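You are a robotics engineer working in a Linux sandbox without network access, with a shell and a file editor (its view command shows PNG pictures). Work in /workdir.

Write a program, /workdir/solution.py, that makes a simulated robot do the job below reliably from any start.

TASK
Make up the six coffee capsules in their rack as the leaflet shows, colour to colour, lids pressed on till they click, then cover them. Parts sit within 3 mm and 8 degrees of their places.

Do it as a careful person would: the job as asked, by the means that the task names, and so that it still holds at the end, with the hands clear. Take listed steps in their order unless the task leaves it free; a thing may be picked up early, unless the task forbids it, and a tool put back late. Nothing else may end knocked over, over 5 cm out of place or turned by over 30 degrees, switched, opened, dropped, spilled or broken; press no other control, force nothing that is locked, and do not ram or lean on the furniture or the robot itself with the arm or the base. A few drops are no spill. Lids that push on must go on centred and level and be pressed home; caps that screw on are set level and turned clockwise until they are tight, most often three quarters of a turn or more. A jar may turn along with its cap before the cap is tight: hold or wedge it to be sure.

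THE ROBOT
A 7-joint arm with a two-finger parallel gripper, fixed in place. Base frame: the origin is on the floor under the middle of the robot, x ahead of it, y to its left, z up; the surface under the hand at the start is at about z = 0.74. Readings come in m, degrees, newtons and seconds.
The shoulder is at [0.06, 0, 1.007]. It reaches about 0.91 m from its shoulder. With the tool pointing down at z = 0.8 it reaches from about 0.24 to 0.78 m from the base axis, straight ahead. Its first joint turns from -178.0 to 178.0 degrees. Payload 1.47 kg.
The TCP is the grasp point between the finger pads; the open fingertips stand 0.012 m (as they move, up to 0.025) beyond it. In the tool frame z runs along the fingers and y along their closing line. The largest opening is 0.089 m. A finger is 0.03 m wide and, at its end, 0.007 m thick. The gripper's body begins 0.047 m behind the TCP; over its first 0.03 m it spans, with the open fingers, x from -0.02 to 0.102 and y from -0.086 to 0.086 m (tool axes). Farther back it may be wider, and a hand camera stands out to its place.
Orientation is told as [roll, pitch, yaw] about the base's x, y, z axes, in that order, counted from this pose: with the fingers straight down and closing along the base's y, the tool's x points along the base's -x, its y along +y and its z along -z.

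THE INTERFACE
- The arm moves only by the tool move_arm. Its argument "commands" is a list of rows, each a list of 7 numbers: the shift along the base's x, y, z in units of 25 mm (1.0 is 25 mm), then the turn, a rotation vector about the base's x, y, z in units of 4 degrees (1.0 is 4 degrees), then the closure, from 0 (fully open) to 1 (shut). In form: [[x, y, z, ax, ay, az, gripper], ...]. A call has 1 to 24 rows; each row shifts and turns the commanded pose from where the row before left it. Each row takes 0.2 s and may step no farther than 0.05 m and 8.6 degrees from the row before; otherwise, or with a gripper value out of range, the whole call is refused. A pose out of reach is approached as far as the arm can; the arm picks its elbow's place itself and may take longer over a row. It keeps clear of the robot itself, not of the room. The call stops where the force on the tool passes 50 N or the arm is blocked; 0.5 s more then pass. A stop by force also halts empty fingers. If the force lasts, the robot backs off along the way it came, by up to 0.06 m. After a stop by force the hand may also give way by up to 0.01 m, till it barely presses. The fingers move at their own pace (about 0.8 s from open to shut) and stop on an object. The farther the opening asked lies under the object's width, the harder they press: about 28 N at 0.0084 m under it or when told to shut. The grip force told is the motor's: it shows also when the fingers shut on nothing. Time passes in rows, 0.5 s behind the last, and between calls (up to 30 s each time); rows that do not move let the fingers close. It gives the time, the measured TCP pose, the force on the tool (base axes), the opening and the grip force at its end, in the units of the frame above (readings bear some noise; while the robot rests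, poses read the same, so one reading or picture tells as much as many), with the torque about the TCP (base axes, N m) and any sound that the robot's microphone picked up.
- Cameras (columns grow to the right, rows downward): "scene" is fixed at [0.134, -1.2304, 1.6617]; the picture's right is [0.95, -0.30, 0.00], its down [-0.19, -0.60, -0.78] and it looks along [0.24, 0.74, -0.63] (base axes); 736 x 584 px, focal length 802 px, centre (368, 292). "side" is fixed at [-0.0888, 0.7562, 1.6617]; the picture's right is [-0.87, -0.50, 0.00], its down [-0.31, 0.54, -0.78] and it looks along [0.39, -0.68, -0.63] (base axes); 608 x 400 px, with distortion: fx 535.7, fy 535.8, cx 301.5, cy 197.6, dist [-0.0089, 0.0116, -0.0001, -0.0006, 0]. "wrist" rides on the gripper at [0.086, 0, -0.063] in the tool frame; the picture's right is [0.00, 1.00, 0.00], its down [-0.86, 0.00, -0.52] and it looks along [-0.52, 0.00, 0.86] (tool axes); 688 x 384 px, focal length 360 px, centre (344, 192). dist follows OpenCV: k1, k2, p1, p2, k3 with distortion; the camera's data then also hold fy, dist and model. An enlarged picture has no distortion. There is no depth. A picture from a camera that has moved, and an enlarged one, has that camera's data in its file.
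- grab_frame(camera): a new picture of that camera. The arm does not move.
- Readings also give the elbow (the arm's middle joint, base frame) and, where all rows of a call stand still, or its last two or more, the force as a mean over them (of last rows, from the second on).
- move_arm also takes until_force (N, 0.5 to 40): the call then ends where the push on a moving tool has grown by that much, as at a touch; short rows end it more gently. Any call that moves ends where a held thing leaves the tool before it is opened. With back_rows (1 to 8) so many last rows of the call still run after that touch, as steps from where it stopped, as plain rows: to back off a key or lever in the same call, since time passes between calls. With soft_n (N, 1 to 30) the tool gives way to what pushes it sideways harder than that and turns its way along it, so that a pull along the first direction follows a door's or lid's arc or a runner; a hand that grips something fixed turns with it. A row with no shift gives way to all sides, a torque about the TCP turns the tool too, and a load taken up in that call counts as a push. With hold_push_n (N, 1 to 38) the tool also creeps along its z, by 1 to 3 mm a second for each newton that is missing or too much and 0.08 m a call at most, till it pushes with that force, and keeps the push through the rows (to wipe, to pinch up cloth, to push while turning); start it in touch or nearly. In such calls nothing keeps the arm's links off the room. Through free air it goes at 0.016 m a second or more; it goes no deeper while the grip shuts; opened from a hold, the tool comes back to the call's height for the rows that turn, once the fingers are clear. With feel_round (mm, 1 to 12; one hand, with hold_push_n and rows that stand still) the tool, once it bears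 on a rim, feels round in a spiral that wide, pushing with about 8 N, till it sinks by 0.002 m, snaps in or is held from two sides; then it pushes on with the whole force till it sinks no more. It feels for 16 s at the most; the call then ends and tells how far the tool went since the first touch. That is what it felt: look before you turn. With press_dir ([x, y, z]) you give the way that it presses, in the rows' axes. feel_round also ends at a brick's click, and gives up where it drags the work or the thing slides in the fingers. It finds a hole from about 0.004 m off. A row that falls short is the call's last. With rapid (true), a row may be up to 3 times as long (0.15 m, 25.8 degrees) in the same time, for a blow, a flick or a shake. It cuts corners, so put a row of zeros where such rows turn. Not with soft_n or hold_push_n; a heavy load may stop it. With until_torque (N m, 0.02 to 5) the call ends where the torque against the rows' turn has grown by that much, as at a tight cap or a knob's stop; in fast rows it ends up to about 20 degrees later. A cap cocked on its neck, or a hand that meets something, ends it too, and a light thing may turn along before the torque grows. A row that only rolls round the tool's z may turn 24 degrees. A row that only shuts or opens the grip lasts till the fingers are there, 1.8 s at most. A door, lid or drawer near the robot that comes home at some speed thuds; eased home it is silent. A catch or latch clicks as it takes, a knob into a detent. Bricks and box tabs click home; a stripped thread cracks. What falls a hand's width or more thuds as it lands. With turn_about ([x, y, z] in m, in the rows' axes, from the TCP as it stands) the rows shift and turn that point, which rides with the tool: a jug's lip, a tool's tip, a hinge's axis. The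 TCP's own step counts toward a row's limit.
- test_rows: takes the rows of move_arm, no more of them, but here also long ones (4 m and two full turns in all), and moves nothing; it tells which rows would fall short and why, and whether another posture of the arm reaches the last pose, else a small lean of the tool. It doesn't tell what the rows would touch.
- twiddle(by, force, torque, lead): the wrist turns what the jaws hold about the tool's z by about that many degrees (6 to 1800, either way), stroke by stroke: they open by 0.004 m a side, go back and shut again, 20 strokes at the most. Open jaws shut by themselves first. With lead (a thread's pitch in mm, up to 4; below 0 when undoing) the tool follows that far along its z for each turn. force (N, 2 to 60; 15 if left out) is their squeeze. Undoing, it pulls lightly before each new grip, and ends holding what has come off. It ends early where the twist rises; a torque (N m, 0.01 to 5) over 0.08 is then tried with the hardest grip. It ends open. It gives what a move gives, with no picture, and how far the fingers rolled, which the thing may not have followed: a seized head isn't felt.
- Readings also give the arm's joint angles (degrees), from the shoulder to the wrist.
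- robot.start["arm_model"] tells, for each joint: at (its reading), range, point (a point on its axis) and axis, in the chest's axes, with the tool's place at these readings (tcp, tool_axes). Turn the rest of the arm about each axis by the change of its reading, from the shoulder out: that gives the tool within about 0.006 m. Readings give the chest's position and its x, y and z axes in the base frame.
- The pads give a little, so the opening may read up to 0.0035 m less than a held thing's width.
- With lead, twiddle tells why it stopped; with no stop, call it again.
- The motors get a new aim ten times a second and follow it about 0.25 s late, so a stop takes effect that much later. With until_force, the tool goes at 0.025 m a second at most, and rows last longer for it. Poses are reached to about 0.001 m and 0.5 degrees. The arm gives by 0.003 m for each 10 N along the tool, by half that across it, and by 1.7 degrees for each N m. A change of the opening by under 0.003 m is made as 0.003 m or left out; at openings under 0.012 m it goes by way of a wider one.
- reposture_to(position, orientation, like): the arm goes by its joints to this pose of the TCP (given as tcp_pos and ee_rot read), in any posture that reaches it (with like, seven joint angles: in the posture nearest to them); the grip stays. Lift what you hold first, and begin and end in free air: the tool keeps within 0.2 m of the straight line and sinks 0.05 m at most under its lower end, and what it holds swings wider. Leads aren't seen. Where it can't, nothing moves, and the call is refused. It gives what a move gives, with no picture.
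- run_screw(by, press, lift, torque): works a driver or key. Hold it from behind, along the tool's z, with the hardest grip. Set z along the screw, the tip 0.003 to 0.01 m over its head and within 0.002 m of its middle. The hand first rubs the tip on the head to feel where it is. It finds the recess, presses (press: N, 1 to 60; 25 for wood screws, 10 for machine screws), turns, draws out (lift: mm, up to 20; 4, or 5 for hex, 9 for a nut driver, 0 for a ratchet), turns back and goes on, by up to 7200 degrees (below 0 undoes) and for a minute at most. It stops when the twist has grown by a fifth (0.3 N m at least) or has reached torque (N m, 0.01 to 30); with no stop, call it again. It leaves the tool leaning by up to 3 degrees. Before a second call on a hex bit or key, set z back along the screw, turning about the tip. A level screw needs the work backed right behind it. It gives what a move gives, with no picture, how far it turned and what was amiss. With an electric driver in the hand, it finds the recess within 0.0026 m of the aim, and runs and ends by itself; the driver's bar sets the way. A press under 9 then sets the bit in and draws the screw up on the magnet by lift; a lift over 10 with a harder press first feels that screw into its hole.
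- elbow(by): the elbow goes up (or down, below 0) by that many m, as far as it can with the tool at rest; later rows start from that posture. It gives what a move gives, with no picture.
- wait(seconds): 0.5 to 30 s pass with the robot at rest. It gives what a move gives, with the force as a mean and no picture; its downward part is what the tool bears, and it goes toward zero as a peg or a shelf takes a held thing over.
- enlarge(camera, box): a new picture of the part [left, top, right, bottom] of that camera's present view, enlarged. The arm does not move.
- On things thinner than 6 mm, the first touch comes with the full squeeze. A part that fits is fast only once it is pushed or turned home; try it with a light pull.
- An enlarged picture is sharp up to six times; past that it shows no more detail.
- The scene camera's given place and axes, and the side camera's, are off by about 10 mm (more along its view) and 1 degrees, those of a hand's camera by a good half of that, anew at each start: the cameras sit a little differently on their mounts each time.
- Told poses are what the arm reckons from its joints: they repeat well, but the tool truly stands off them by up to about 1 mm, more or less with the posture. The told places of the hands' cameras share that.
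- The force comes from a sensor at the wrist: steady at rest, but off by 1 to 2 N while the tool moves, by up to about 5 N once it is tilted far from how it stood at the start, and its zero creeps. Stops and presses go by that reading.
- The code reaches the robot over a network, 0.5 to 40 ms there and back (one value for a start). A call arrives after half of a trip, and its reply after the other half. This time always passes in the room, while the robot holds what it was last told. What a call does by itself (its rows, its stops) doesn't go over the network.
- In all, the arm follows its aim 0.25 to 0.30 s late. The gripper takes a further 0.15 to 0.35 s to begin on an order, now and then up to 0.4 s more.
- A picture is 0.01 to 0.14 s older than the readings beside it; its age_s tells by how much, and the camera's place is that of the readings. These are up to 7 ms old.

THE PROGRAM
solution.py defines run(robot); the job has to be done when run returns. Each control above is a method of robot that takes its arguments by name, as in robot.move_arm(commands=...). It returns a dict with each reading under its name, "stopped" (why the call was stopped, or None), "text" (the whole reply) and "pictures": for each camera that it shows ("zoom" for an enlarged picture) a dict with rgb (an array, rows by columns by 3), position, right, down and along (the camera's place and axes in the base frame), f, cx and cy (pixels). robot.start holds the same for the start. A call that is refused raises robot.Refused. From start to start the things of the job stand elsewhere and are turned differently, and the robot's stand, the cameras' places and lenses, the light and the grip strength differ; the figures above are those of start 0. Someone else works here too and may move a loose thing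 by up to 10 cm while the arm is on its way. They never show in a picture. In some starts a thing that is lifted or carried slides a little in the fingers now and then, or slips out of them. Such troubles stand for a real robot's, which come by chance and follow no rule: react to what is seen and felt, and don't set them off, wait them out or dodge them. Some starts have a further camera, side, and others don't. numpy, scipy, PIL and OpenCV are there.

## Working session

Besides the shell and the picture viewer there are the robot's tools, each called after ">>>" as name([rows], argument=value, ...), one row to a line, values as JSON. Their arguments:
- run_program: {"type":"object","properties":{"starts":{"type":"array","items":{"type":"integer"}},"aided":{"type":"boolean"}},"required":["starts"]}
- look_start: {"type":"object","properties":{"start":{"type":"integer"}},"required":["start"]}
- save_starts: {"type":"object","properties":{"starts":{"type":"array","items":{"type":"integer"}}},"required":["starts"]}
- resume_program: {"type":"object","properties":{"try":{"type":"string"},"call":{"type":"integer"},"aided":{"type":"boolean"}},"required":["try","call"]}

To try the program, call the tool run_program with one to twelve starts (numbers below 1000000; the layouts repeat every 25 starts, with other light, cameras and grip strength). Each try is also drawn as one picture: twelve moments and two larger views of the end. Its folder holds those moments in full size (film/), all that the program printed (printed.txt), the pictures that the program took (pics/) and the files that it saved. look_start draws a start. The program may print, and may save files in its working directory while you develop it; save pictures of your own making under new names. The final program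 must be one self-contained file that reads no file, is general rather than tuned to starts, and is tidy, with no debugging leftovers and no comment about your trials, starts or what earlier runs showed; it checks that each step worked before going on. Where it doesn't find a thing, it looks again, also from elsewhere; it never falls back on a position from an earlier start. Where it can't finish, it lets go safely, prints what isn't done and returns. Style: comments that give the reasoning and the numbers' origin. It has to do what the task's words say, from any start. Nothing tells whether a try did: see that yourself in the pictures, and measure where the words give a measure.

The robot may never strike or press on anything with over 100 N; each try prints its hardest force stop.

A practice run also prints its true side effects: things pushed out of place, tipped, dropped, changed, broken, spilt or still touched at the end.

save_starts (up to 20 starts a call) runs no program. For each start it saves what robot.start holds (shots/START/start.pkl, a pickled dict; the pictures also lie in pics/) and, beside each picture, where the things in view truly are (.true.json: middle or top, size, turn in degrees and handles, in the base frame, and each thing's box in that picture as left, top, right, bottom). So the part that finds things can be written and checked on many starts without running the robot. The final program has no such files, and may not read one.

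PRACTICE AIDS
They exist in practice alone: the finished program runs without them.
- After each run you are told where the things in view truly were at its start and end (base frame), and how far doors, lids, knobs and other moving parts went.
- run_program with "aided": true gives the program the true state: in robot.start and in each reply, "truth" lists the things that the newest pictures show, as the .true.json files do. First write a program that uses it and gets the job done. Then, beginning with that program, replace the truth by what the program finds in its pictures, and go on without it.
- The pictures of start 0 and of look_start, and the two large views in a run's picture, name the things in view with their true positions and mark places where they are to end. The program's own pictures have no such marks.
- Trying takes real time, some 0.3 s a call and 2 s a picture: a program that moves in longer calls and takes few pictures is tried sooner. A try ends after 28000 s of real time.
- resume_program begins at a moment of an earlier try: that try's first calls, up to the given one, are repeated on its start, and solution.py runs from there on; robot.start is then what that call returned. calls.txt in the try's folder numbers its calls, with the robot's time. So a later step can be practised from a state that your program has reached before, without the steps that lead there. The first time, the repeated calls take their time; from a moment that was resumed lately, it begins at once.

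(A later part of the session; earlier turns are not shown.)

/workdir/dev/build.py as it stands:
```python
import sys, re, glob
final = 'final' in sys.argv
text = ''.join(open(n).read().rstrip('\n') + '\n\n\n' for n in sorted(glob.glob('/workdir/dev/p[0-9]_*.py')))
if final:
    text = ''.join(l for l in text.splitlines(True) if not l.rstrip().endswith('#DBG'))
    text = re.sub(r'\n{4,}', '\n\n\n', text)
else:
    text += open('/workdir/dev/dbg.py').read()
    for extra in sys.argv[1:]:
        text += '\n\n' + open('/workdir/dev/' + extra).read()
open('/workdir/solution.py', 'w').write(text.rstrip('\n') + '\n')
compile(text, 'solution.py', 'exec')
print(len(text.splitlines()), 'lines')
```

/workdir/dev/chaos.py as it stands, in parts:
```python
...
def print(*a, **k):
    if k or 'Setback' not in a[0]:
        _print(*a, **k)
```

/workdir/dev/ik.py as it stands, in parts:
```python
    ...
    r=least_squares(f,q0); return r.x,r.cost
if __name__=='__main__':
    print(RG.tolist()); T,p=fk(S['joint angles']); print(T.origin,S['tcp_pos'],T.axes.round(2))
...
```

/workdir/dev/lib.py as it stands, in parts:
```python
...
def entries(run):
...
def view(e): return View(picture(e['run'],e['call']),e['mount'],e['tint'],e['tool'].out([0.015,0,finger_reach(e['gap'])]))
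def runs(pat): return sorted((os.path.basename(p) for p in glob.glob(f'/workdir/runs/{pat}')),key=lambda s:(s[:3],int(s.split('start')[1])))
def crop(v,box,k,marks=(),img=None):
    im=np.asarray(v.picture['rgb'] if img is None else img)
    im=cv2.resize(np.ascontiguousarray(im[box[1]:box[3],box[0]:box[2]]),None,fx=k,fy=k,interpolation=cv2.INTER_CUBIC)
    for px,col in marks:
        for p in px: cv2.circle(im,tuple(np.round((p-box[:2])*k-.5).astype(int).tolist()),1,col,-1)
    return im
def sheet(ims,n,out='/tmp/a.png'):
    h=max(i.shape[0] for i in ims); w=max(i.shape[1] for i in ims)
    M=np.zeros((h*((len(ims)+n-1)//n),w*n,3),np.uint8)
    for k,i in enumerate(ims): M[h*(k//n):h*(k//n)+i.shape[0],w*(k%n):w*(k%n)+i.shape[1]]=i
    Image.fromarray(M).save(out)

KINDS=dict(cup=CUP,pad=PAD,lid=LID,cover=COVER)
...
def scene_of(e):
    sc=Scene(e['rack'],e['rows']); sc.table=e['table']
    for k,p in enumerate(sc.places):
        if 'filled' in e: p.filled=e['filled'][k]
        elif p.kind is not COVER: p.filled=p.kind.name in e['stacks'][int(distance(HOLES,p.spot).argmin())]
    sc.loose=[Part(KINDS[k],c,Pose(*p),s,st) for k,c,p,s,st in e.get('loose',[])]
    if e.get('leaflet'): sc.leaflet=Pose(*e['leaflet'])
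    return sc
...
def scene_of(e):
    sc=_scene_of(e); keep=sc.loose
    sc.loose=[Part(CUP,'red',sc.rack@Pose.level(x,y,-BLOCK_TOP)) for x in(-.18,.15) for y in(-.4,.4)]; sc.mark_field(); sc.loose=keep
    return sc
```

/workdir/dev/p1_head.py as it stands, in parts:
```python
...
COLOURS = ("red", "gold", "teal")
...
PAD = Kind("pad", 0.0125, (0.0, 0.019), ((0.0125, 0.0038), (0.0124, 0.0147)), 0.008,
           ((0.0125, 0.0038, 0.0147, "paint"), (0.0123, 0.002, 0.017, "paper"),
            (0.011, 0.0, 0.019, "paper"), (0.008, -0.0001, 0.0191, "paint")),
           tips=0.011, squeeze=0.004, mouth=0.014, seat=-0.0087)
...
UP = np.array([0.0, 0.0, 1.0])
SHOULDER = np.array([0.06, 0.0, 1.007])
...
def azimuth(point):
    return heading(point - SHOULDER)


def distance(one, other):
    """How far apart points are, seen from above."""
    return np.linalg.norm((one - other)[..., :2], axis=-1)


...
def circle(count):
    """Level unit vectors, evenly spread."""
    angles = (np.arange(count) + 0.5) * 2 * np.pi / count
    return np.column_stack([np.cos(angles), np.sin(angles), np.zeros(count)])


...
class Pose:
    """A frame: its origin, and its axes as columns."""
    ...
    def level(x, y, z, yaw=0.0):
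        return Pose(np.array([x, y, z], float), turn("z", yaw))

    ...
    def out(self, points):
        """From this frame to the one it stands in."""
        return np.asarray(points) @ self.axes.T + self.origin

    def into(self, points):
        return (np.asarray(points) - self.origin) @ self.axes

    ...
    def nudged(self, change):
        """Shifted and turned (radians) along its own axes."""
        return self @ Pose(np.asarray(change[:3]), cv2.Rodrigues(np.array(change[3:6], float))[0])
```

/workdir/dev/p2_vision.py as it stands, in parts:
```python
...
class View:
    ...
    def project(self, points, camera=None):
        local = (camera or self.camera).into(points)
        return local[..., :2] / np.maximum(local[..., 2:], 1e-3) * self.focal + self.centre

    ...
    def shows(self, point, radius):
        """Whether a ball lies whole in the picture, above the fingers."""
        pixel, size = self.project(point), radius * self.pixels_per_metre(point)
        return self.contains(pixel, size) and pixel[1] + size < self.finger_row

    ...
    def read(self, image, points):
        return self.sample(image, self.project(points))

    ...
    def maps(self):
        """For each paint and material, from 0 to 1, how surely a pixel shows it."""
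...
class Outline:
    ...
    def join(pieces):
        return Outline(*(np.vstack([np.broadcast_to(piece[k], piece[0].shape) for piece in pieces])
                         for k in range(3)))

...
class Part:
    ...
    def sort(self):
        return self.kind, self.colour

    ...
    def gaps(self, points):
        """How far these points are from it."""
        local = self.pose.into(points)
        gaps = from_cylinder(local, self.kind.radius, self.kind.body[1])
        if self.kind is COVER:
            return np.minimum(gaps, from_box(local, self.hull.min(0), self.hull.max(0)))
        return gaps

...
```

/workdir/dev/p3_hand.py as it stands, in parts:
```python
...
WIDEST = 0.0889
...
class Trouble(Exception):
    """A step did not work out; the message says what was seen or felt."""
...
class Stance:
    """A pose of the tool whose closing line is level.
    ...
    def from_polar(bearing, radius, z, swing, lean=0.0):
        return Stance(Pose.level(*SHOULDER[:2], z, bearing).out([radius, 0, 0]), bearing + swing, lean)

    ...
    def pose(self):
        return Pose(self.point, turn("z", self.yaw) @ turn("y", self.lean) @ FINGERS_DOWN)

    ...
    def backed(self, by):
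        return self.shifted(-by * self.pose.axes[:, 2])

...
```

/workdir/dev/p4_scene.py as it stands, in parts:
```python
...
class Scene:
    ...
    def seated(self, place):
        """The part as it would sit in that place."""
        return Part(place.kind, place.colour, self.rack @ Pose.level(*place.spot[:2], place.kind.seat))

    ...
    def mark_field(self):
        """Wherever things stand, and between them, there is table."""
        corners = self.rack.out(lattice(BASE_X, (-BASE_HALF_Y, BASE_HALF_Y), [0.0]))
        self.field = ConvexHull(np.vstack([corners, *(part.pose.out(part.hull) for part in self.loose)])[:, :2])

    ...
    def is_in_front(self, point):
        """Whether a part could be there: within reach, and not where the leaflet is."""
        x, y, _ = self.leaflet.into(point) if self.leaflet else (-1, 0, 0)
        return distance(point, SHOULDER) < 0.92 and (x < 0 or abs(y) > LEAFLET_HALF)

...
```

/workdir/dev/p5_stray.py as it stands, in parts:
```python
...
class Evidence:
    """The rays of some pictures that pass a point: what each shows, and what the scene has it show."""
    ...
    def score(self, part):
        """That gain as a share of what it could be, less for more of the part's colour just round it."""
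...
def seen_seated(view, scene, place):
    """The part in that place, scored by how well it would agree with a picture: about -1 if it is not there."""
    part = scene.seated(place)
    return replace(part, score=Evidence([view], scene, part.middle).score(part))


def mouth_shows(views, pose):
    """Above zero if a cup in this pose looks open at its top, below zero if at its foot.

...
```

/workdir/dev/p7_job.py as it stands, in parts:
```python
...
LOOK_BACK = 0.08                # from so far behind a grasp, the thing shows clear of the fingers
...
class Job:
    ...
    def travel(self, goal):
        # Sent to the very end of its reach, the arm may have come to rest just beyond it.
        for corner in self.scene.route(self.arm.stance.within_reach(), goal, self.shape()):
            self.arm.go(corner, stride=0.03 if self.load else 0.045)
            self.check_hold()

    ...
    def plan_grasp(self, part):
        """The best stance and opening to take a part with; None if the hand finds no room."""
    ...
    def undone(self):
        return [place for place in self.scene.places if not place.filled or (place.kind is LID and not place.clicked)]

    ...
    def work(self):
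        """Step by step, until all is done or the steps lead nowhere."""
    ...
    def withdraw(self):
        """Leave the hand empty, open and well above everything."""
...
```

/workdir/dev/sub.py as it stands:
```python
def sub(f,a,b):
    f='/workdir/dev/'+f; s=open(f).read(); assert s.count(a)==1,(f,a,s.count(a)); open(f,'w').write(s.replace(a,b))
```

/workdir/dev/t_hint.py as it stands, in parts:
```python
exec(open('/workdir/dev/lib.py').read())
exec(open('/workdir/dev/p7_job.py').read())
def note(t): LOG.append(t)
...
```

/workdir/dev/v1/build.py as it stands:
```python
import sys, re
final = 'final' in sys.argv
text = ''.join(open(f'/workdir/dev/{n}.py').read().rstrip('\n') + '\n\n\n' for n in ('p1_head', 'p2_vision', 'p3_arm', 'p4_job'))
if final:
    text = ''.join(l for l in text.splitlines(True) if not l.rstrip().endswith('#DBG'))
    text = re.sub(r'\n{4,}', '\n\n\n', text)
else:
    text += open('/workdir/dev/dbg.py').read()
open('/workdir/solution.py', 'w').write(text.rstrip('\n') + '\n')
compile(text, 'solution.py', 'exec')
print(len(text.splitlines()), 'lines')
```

```bash
cd /workdir/dev; cat t_s.py lib.py | head -50; python3 t_s.py 029_start82 233 236 239 241
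```

```text
exec(open('/workdir/dev/lib.py').read())
run=sys.argv[1]; calls=[int(c) for c in sys.argv[2].split(',')]; k=float(sys.argv[3]) if len(sys.argv)>3 else 1
E={e['call']:e for e in entries(run)}
ims=[]
for c in calls:
    v=view(E[c])
    if k==1: ims.append(np.asarray(v.picture['rgb']))
    else:
        w,h=int(344/k*2/2),int(192/k*2/2)
        cy=int(sys.argv[4]) if len(sys.argv)>4 else 192
        ims.append(crop(v,np.array([344-w,max(cy-h,0),344+w,max(cy-h,0)+2*h]),k))
sheet(ims,2)
import pickle, json, glob, os, sys, time
from PIL import Image
_d='/workdir/dev/'
exec(''.join(open(n).read()+'\n' for n in sorted(glob.glob(_d+'p[0-6]_*.py'))))
def note(*a): pass
def picture(run,call):
    grabs=[int(l.split()[0]) for l in open(f'/workdir/runs/{run}/calls.txt') if 'grab_frame' in l]
    files=sorted(glob.glob(f'/workdir/runs/{run}/pics/*_wrist.png'),key=lambda p:int(os.path.basename(p).split('_')[0]))[1:]
    b=files[grabs.index(call)][:-4]
    j=json.load(open(b+'.json')); j['rgb']=np.array(Image.open(b+'.png').convert('RGB')); return j
def entries(run):
    out=[]
    with open(f'/workdir/runs/{run}/views.pkl','rb') as f:
        while True:
            try: e=pickle.load(f)
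            except EOFError: return out
            e['run']=run
            for k in ('tool','rack','held'): e[k]=e[k] and Pose(*e[k])
            out.append(e)
def view(e): return View(picture(e['run'],e['call']),e['mount'],e['tint'],e['tool'].out([0.015,0,finger_reach(e['gap'])]))
def runs(pat): return sorted((os.path.basename(p) for p in glob.glob(f'/workdir/runs/{pat}')),key=lambda s:(s[:3],int(s.split('start')[1])))
def crop(v,box,k,marks=(),img=None):
    im=np.asarray(v.picture['rgb'] if img is None else img)
    im=cv2.resize(np.ascontiguousarray(im[box[1]:box[3],box[0]:box[2]]),None,fx=k,fy=k,interpolation=cv2.INTER_CUBIC)
    for px,col in marks:
        for p in px: cv2.circle(im,tuple(np.round((p-box[:2])*k-.5).astype(int).tolist()),1,col,-1)
    return im
def sheet(ims,n,out='/tmp/a.png'):
    h=max(i.shape[0] for i in ims); w=max(i.shape[1] for i in ims)
    M=np.zeros((h*((len(ims)+n-1)//n),w*n,3),np.uint8)
    for k,i in enumerate(ims): M[h*(k//n):h*(k//n)+i.shape[0],w*(k%n):w*(k%n)+i.shape[1]]=i
    Image.fromarray(M).save(out)

KINDS=dict(cup=CUP,pad=PAD,lid=LID,cover=COVER)
def sort_of(name):
    w=name.split(); return KINDS[w[-1]],('wood' if w[-1]=='cover' else w[0])
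def scene_of(e):
    sc=Scene(e['rack'],e['rows']); sc.table=e['table']Traceback (most recent call last):
  File "/workdir/dev/t_s.py", line 11, in <module>
    ims.append(crop(v,np.array([344-w,max(cy-h,0),344+w,max(cy-h,0)+2*h]),k))
               ~~~~^^^^^^^^^^^^^^^^^^^^^^^^^^^^^^^^^^^^^^^^^^^^^^^^^^^^^^^^^
  File "<string>", line 24, in crop
cv2.error: OpenCV(4.12.0) /io/opencv/modules/imgproc/src/resize.cpp:4208: error: (-215:Assertion failed) !ssize.empty() in function 'resize'
```

```bash
cd /workdir/dev; grep -H "placed.*pad 0.[01]" ../runs/02[89]*/dev.txt; cat > t_pl.py <<'EOF'
exec(open('/workdir/dev/lib.py').read())
import re
ims=[]
for r in runs('02[89]*'):
    hits=[(int(m.group(1)),m.group(2),float(m.group(3))) for m in (re.match(r'\[(\d+)\] placed (\w+) pad ([-\d.]+)',l) for l in open(f'/workdir/runs/{r}/dev.txt')) if m and float(m.group(3))<0.25]
    if not hits: continue
    E={e['call']:e for e in entries(r)}
    for c,col,s in hits:
        e=E[c]; v=view(e); sc=scene_of(e)
        pl=min((p for p in sc.places if p.kind is PAD),key=lambda p:distance(sc.rack.out(p.spot),e['tool'].origin))
        part=sc.seated(pl); px=v.project(part.middle).astype(int)
        box=np.array([px[0]-55,px[1]-55,px[0]+55,px[1]+55])
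        print(r,c,col,s)
        ims.append(crop(v,box,2))
        m=np.stack([v.maps[col],v.maps['pale'],v.maps['wood']],-1)*255
        ims.append(crop(v,box,2,[(v.project(part.pose.out(circle(20)*0.008+UP*0.019)),(255,255,255))],img=m.astype(np.uint8)))
sheet(ims,6)
EOF
python3 t_pl.py
```

```text
../runs/028_start50/dev.txt:[191] placed gold pad 0.15
../runs/029_start82/dev.txt:[233] placed gold pad 0.08
../runs/029_start82/dev.txt:[259] placed red pad 0.17
028_start50 191 gold 0.15
028_start59 154 gold 0.23
029_start82 233 gold 0.08
029_start82 259 red 0.17
029_start82 275 gold 0.23
```

View /tmp/a.png

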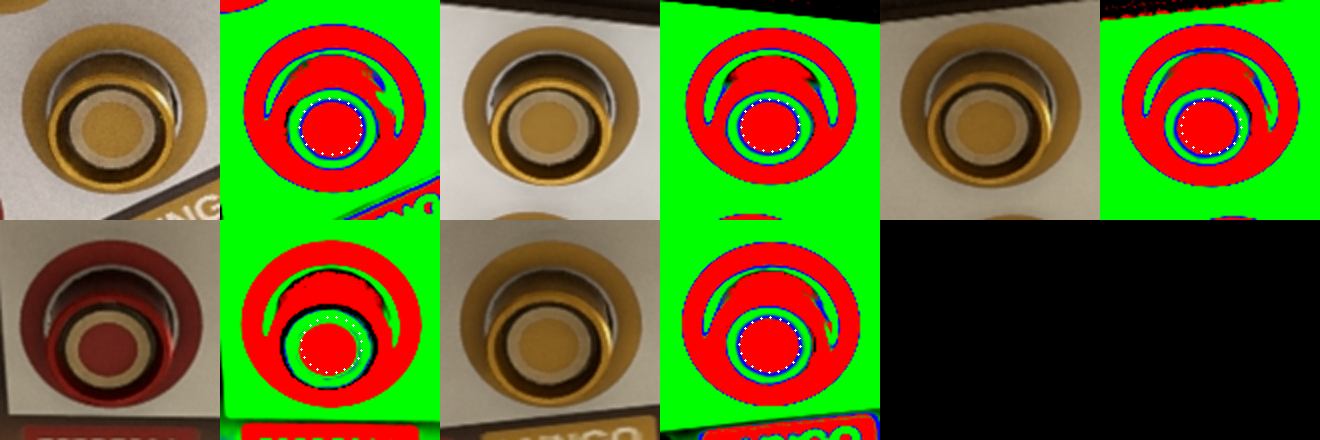

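```bash
cd /workdir/dev; python3 - <<'EOF'
from sub import sub
sub('p5_stray.py', '''    part = scene.seated(place)
    return replace(part, score=Evidence([view], scene, part.middle).score(part))
''', '''    part = scene.seated(place)
    evidence = Evidence([view], scene, part.middle)
    # A pad has 2 mm of play in its cup, and its paper rim is hardly wider than that.
    shifts = [np.zeros(3), *circle(8) * 0.0012] if part.kind is PAD else [np.zeros(3)]
    return replace(part, score=max(evidence.score(replace(part, pose=part.pose @ Pose.level(*by))) for by in shifts))
''')
EOF
cat > t_pl2.py <<'EOF'
exec(open('/workdir/dev/lib.py').read())
pos={c:[] for c in COLOURS};neg={c:[] for c in COLOURS}
for r in runs('02[89]*'):
    for e in entries(r):
        if e['tag']!='check_place' or not (6<=sum(e['filled'])<12): continue
        v=view(e); sc=scene_of(e)
        pl=min((p for p in sc.places if p.kind is PAD),key=lambda p:distance(sc.rack.out(p.spot),e['tool'].origin))
        for p in sc.places:
            if p.kind is PAD and not p.filled and v.shows(sc.seated(p).middle,PAD.radius):
                (pos if p is pl else neg)[p.colour].append(seen_seated(v,sc,p).score)
for c in COLOURS: print(c,len(pos[c]),np.sort(pos[c])[:5].round(2),np.median(pos[c]).round(2),len(neg[c]),np.sort(neg[c])[-5:].round(2))
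EOF
python3 t_pl2.py; grep -h "survey" ../runs/02[89]*/dev.txt | awk '$5!=19' | cut -c1-420; grep -c "== search" ../runs/02[89]*/dev.txt | tr '\n' ' ' | sed 's/..\/runs\///g; s/\/dev.txt//g'
```

```text
red 35 [0.43 0.48 0.51 0.52 0.52] 0.65 36 [-1. -1. -1. -1. -1.]
gold 35 [0.25 0.26 0.28 0.33 0.34] 0.42 39 [-1.   -0.99 -0.99 -0.99 -0.99]
teal 36 [0.58 0.62 0.62 0.62 0.64] 0.75 53 [-1. -1. -1. -1. -1.]
[41] survey leaflet 0.74 17 red lid 0.78, teal lid 0.80, teal lid 0.74, gold lid 0.69, gold lid 0.79, cover 0.86, teal pad 0.40, gold cup 0.60, gold pad 0.62, red lid 0.75, teal pad 0.39, red pad 0.46, teal cup 0.57, gold pad 0.64, red pad 0.45, red cup 0.65, gold cup 0.68
[41] survey leaflet 0.74 18 gold cup 0.40, gold pad 0.59, gold lid 0.81, red lid 0.80, red lid 0.86, teal lid 0.92, cover 0.91, gold lid 0.82, teal lid 0.84, red cup 0.51, red pad 0.53, gold pad 0.60, red cup 0.67, teal pad 0.46, gold cup 0.52, teal cup 0.54, red pad 0.47, teal cup 0.46
028_start50:0 028_start54:2 028_start56:5 028_start57:2 028_start59:0 028_start60:0 029_start51:1 029_start52:2 029_start53:2 029_start55:4 029_start58:3 029_start61:2 029_start75:3 029_start79:2 029_start81:5 029_start82:3 029_start85:4 029_start86:1 
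```

```bash
cd /workdir/dev; sed -n '/^def scene_of/,$p' lib.py; cat > fuzz.py <<'EOF'
exec(open('/workdir/dev/lib.py').read())
exec(''.join(l for l in open('/workdir/dev/p7_job.py') if not l.rstrip().endswith('#DBG')))
import builtins
class FakeArm(Arm):
    def __init__(s,job,rng,start):
        s.job,s.rng=job,rng; s.aim=start.pose; s.true=start.pose; s.opening=WIDEST; s.heard_click=False; s.reading=dict(stopped=None); s.worst=0; s.least=1
    tool=property(lambda s:s.true); force=torque=property(lambda s:np.zeros(3)); is_twisted=False
    gap=property(lambda s:s.job.load.kind.width if s.job.load else s.opening)
    def follow(s,stances,**o):
        a=s.aim
        for st in stances:
            assert np.linalg.norm(st.point-a.origin)<0.05 and np.degrees(Rotation.from_matrix(st.pose.axes@a.axes.T).magnitude())<8.6,'row too long'
            a=st.pose; x,y,z=a.into(SHOULDER); s.worst=max(s.worst,np.hypot(np.hypot(x,y)-0.076,z+0.247))
        s.aim=a; s.true=a.nudged(np.r_[s.rng.normal(0,0.0005,3),s.rng.normal(0,0.003,3)]); return True
class FakeJob(Job):
    def look(s): return None
    def confirm(s,part):
        if s.rng.random()<s.moves:
            for _ in range(200):
                d=circle(36)[s.rng.integers(36)]*s.rng.uniform(0.03,0.1); p=replace(part,pose=replace(part.pose,origin=part.pose.origin+d))
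                pts=p.pose.out(p.hull); x=s.scene.rack.into(pts)[:,0]
                if s.scene.gaps(pts,part).min()>s.margin and s.scene.is_in_front(p.middle) and x.min()>-0.2 and distance(p.middle,SHOULDER)<s.far:
                    part.pose=p.pose; s.moved=(str(part),s.scene.rack.into(part.middle).round(3),round(distance(p.middle,SHOULDER),3)); s.travel(s.plan_grasp(part)[0].backed(LOOK_BACK)) if s.plan_grasp(part) else 0; break
        part.pose=replace(part.pose,origin=part.pose.origin+np.r_[s.rng.normal(0,0.0007,2),0]); return part
    def measure_load(s,*a,**k): pass
    def track_rack(s,v): return True
    def check_place(s,place): place.filled=True
    def press(s,place): place.clicked=True
    def set_down(s):
        load=s.load; s.downs+=1; Job.set_down(s); p=s.last_seen
        s.scene.loose.append(Part(load.kind,load.colour,Pose.level(p[0],p[1],s.scene.table,load.pose.yaw)))
    def search(s,sort): raise Trouble('lost')
def base_scene(r):
    es=entries(r); e=[e for e in es if len(e['loose'])==19 and e['leaflet']][0]
    sc=Scene(e['rack'],e['rows']); sc.table=e['table']; sc.leaflet=Pose(*e['leaflet'])
    sc.loose=[Part(KINDS[k],c,Pose(*p)) for k,c,p,_,_ in e['loose']]; sc.mark_field(); return sc
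RS='028_start50 029_start51 029_start52 029_start53 028_start54 029_start55 028_start56 028_start57 029_start58 028_start59 028_start60 029_start61'.split()
if __name__=='__main__':
  for seed in range(int(sys.argv[1]),int(sys.argv[2])):
    rng=np.random.default_rng(seed); r=RS[seed%12]
    try: sc=base_scene(r)
    except IndexError: continue
    j=FakeJob.__new__(FakeJob); j.scene=sc; j.load=j.last_seen=None; j.lost=set(); j.setbacks=0; j.rng=rng; j.moves=0.4; j.margin=0.02; j.far=0.85; j.downs=0; j.moved=None
    j.arm=FakeArm(j,rng,Stance.from_polar(azimuth(sc.rack.origin),0.5,1.12,90))
    msgs=[]; print=lambda m:msgs.append((m,j.moved)); t=time.time()
    j.work(); j.withdraw(); print=builtins.print
    print(seed,r[-2:],'undone',len(j.undone()),'downs',j.downs,'span %.3f'%j.arm.worst,'%.0fs'%(time.time()-t),len(msgs),msgs[:1],flush=True)
EOF
timeout 550 python3 fuzz.py 0 12
```

```text
def scene_of(e):
    sc=Scene(e['rack'],e['rows']); sc.table=e['table']
    for k,p in enumerate(sc.places):
        if 'filled' in e: p.filled=e['filled'][k]
        elif p.kind is not COVER: p.filled=p.kind.name in e['stacks'][int(distance(HOLES,p.spot).argmin())]
    sc.loose=[Part(KINDS[k],c,Pose(*p),s,st) for k,c,p,s,st in e.get('loose',[])]
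    if e.get('leaflet'): sc.leaflet=Pose(*e['leaflet'])
    return sc
_scene_of=scene_of
def scene_of(e):
    sc=_scene_of(e); keep=sc.loose
    sc.loose=[Part(CUP,'red',sc.rack@Pose.level(x,y,-BLOCK_TOP)) for x in(-.18,.15) for y in(-.4,.4)]; sc.mark_field(); sc.loose=keep
    return sc
0 50 undone 0 downs 0 span 0.632 3s 0 []
1 51 undone 0 downs 0 span 0.558 3s 0 []
2 52 undone 0 downs 1 span 0.613 3s 0 []
3 53 undone 0 downs 1 span 0.630 3s 0 []
4 54 undone 0 downs 3 span 0.636 3s 0 []
5 55 undone 0 downs 1 span 0.623 3s 0 []
6 56 undone 0 downs 4 span 0.635 3s 0 []
7 57 undone 0 downs 1 span 0.635 2s 0 []
8 58 undone 0 downs 2 span 0.636 2s 0 []
9 59 undone 0 downs 0 span 0.598 2s 0 []
10 60 undone 0 downs 0 span 0.634 3s 0 []
11 61 undone 0 downs 1 span 0.626 3s 0 []
```

```bash
cd /workdir/dev; export OMP_NUM_THREADS=1 OPENBLAS_NUM_THREADS=1; (timeout 560 python3 fuzz.py 12 160 > /tmp/f1.txt 2>&1 &) ; timeout 560 python3 fuzz.py 160 310 > /tmp/f2.txt 2>&1; sleep 5; cat /tmp/f1.txt /tmp/f2.txt | wc -l; cat /tmp/f1.txt /tmp/f2.txt | grep -v " 0 \[\]" | sed 's/array//; s/np.float64//' | cut -c1-190 | head -40; cat /tmp/f1.txt /tmp/f2.txt | awk '{print $8}' | sort -n | tail -3
```

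```text
298
0.636
0.636
0.636
```

```bash
cd /workdir/dev; export OMP_NUM_THREADS=1 OPENBLAS_NUM_THREADS=1; sed -i 's/j.margin=0.02; j.far=0.85/j.margin=0.004; j.far=0.88/' fuzz.py; (timeout 560 python3 fuzz.py 400 520 > /tmp/f1.txt 2>&1 &) ; timeout 560 python3 fuzz.py 520 640 > /tmp/f2.txt 2>&1; sleep 15; cat /tmp/f1.txt /tmp/f2.txt | wc -l; cat /tmp/f1.txt /tmp/f2.txt | grep -v " 0 \[\]" | sed 's/array//; s/np.float64//' | cut -c1-170 | head -30
```

```text
240
510 56 undone 14 downs 1 span 0.635 2s 10 [('Setback: the hand finds no room at the gold cup.', ('gold cup', ([ 0.257,  0.352, -0.009]), (0.88)))]
590 52 undone 0 downs 2 span 0.619 4s 1 [("Setback: the hand finds no room at the cover's place.", ('cover', ([ 0.23 , -0.331,  0.025]), (0.851)))]
```

```bash
cd /workdir/dev; python3 build.py
```

```text
1962 lines
```

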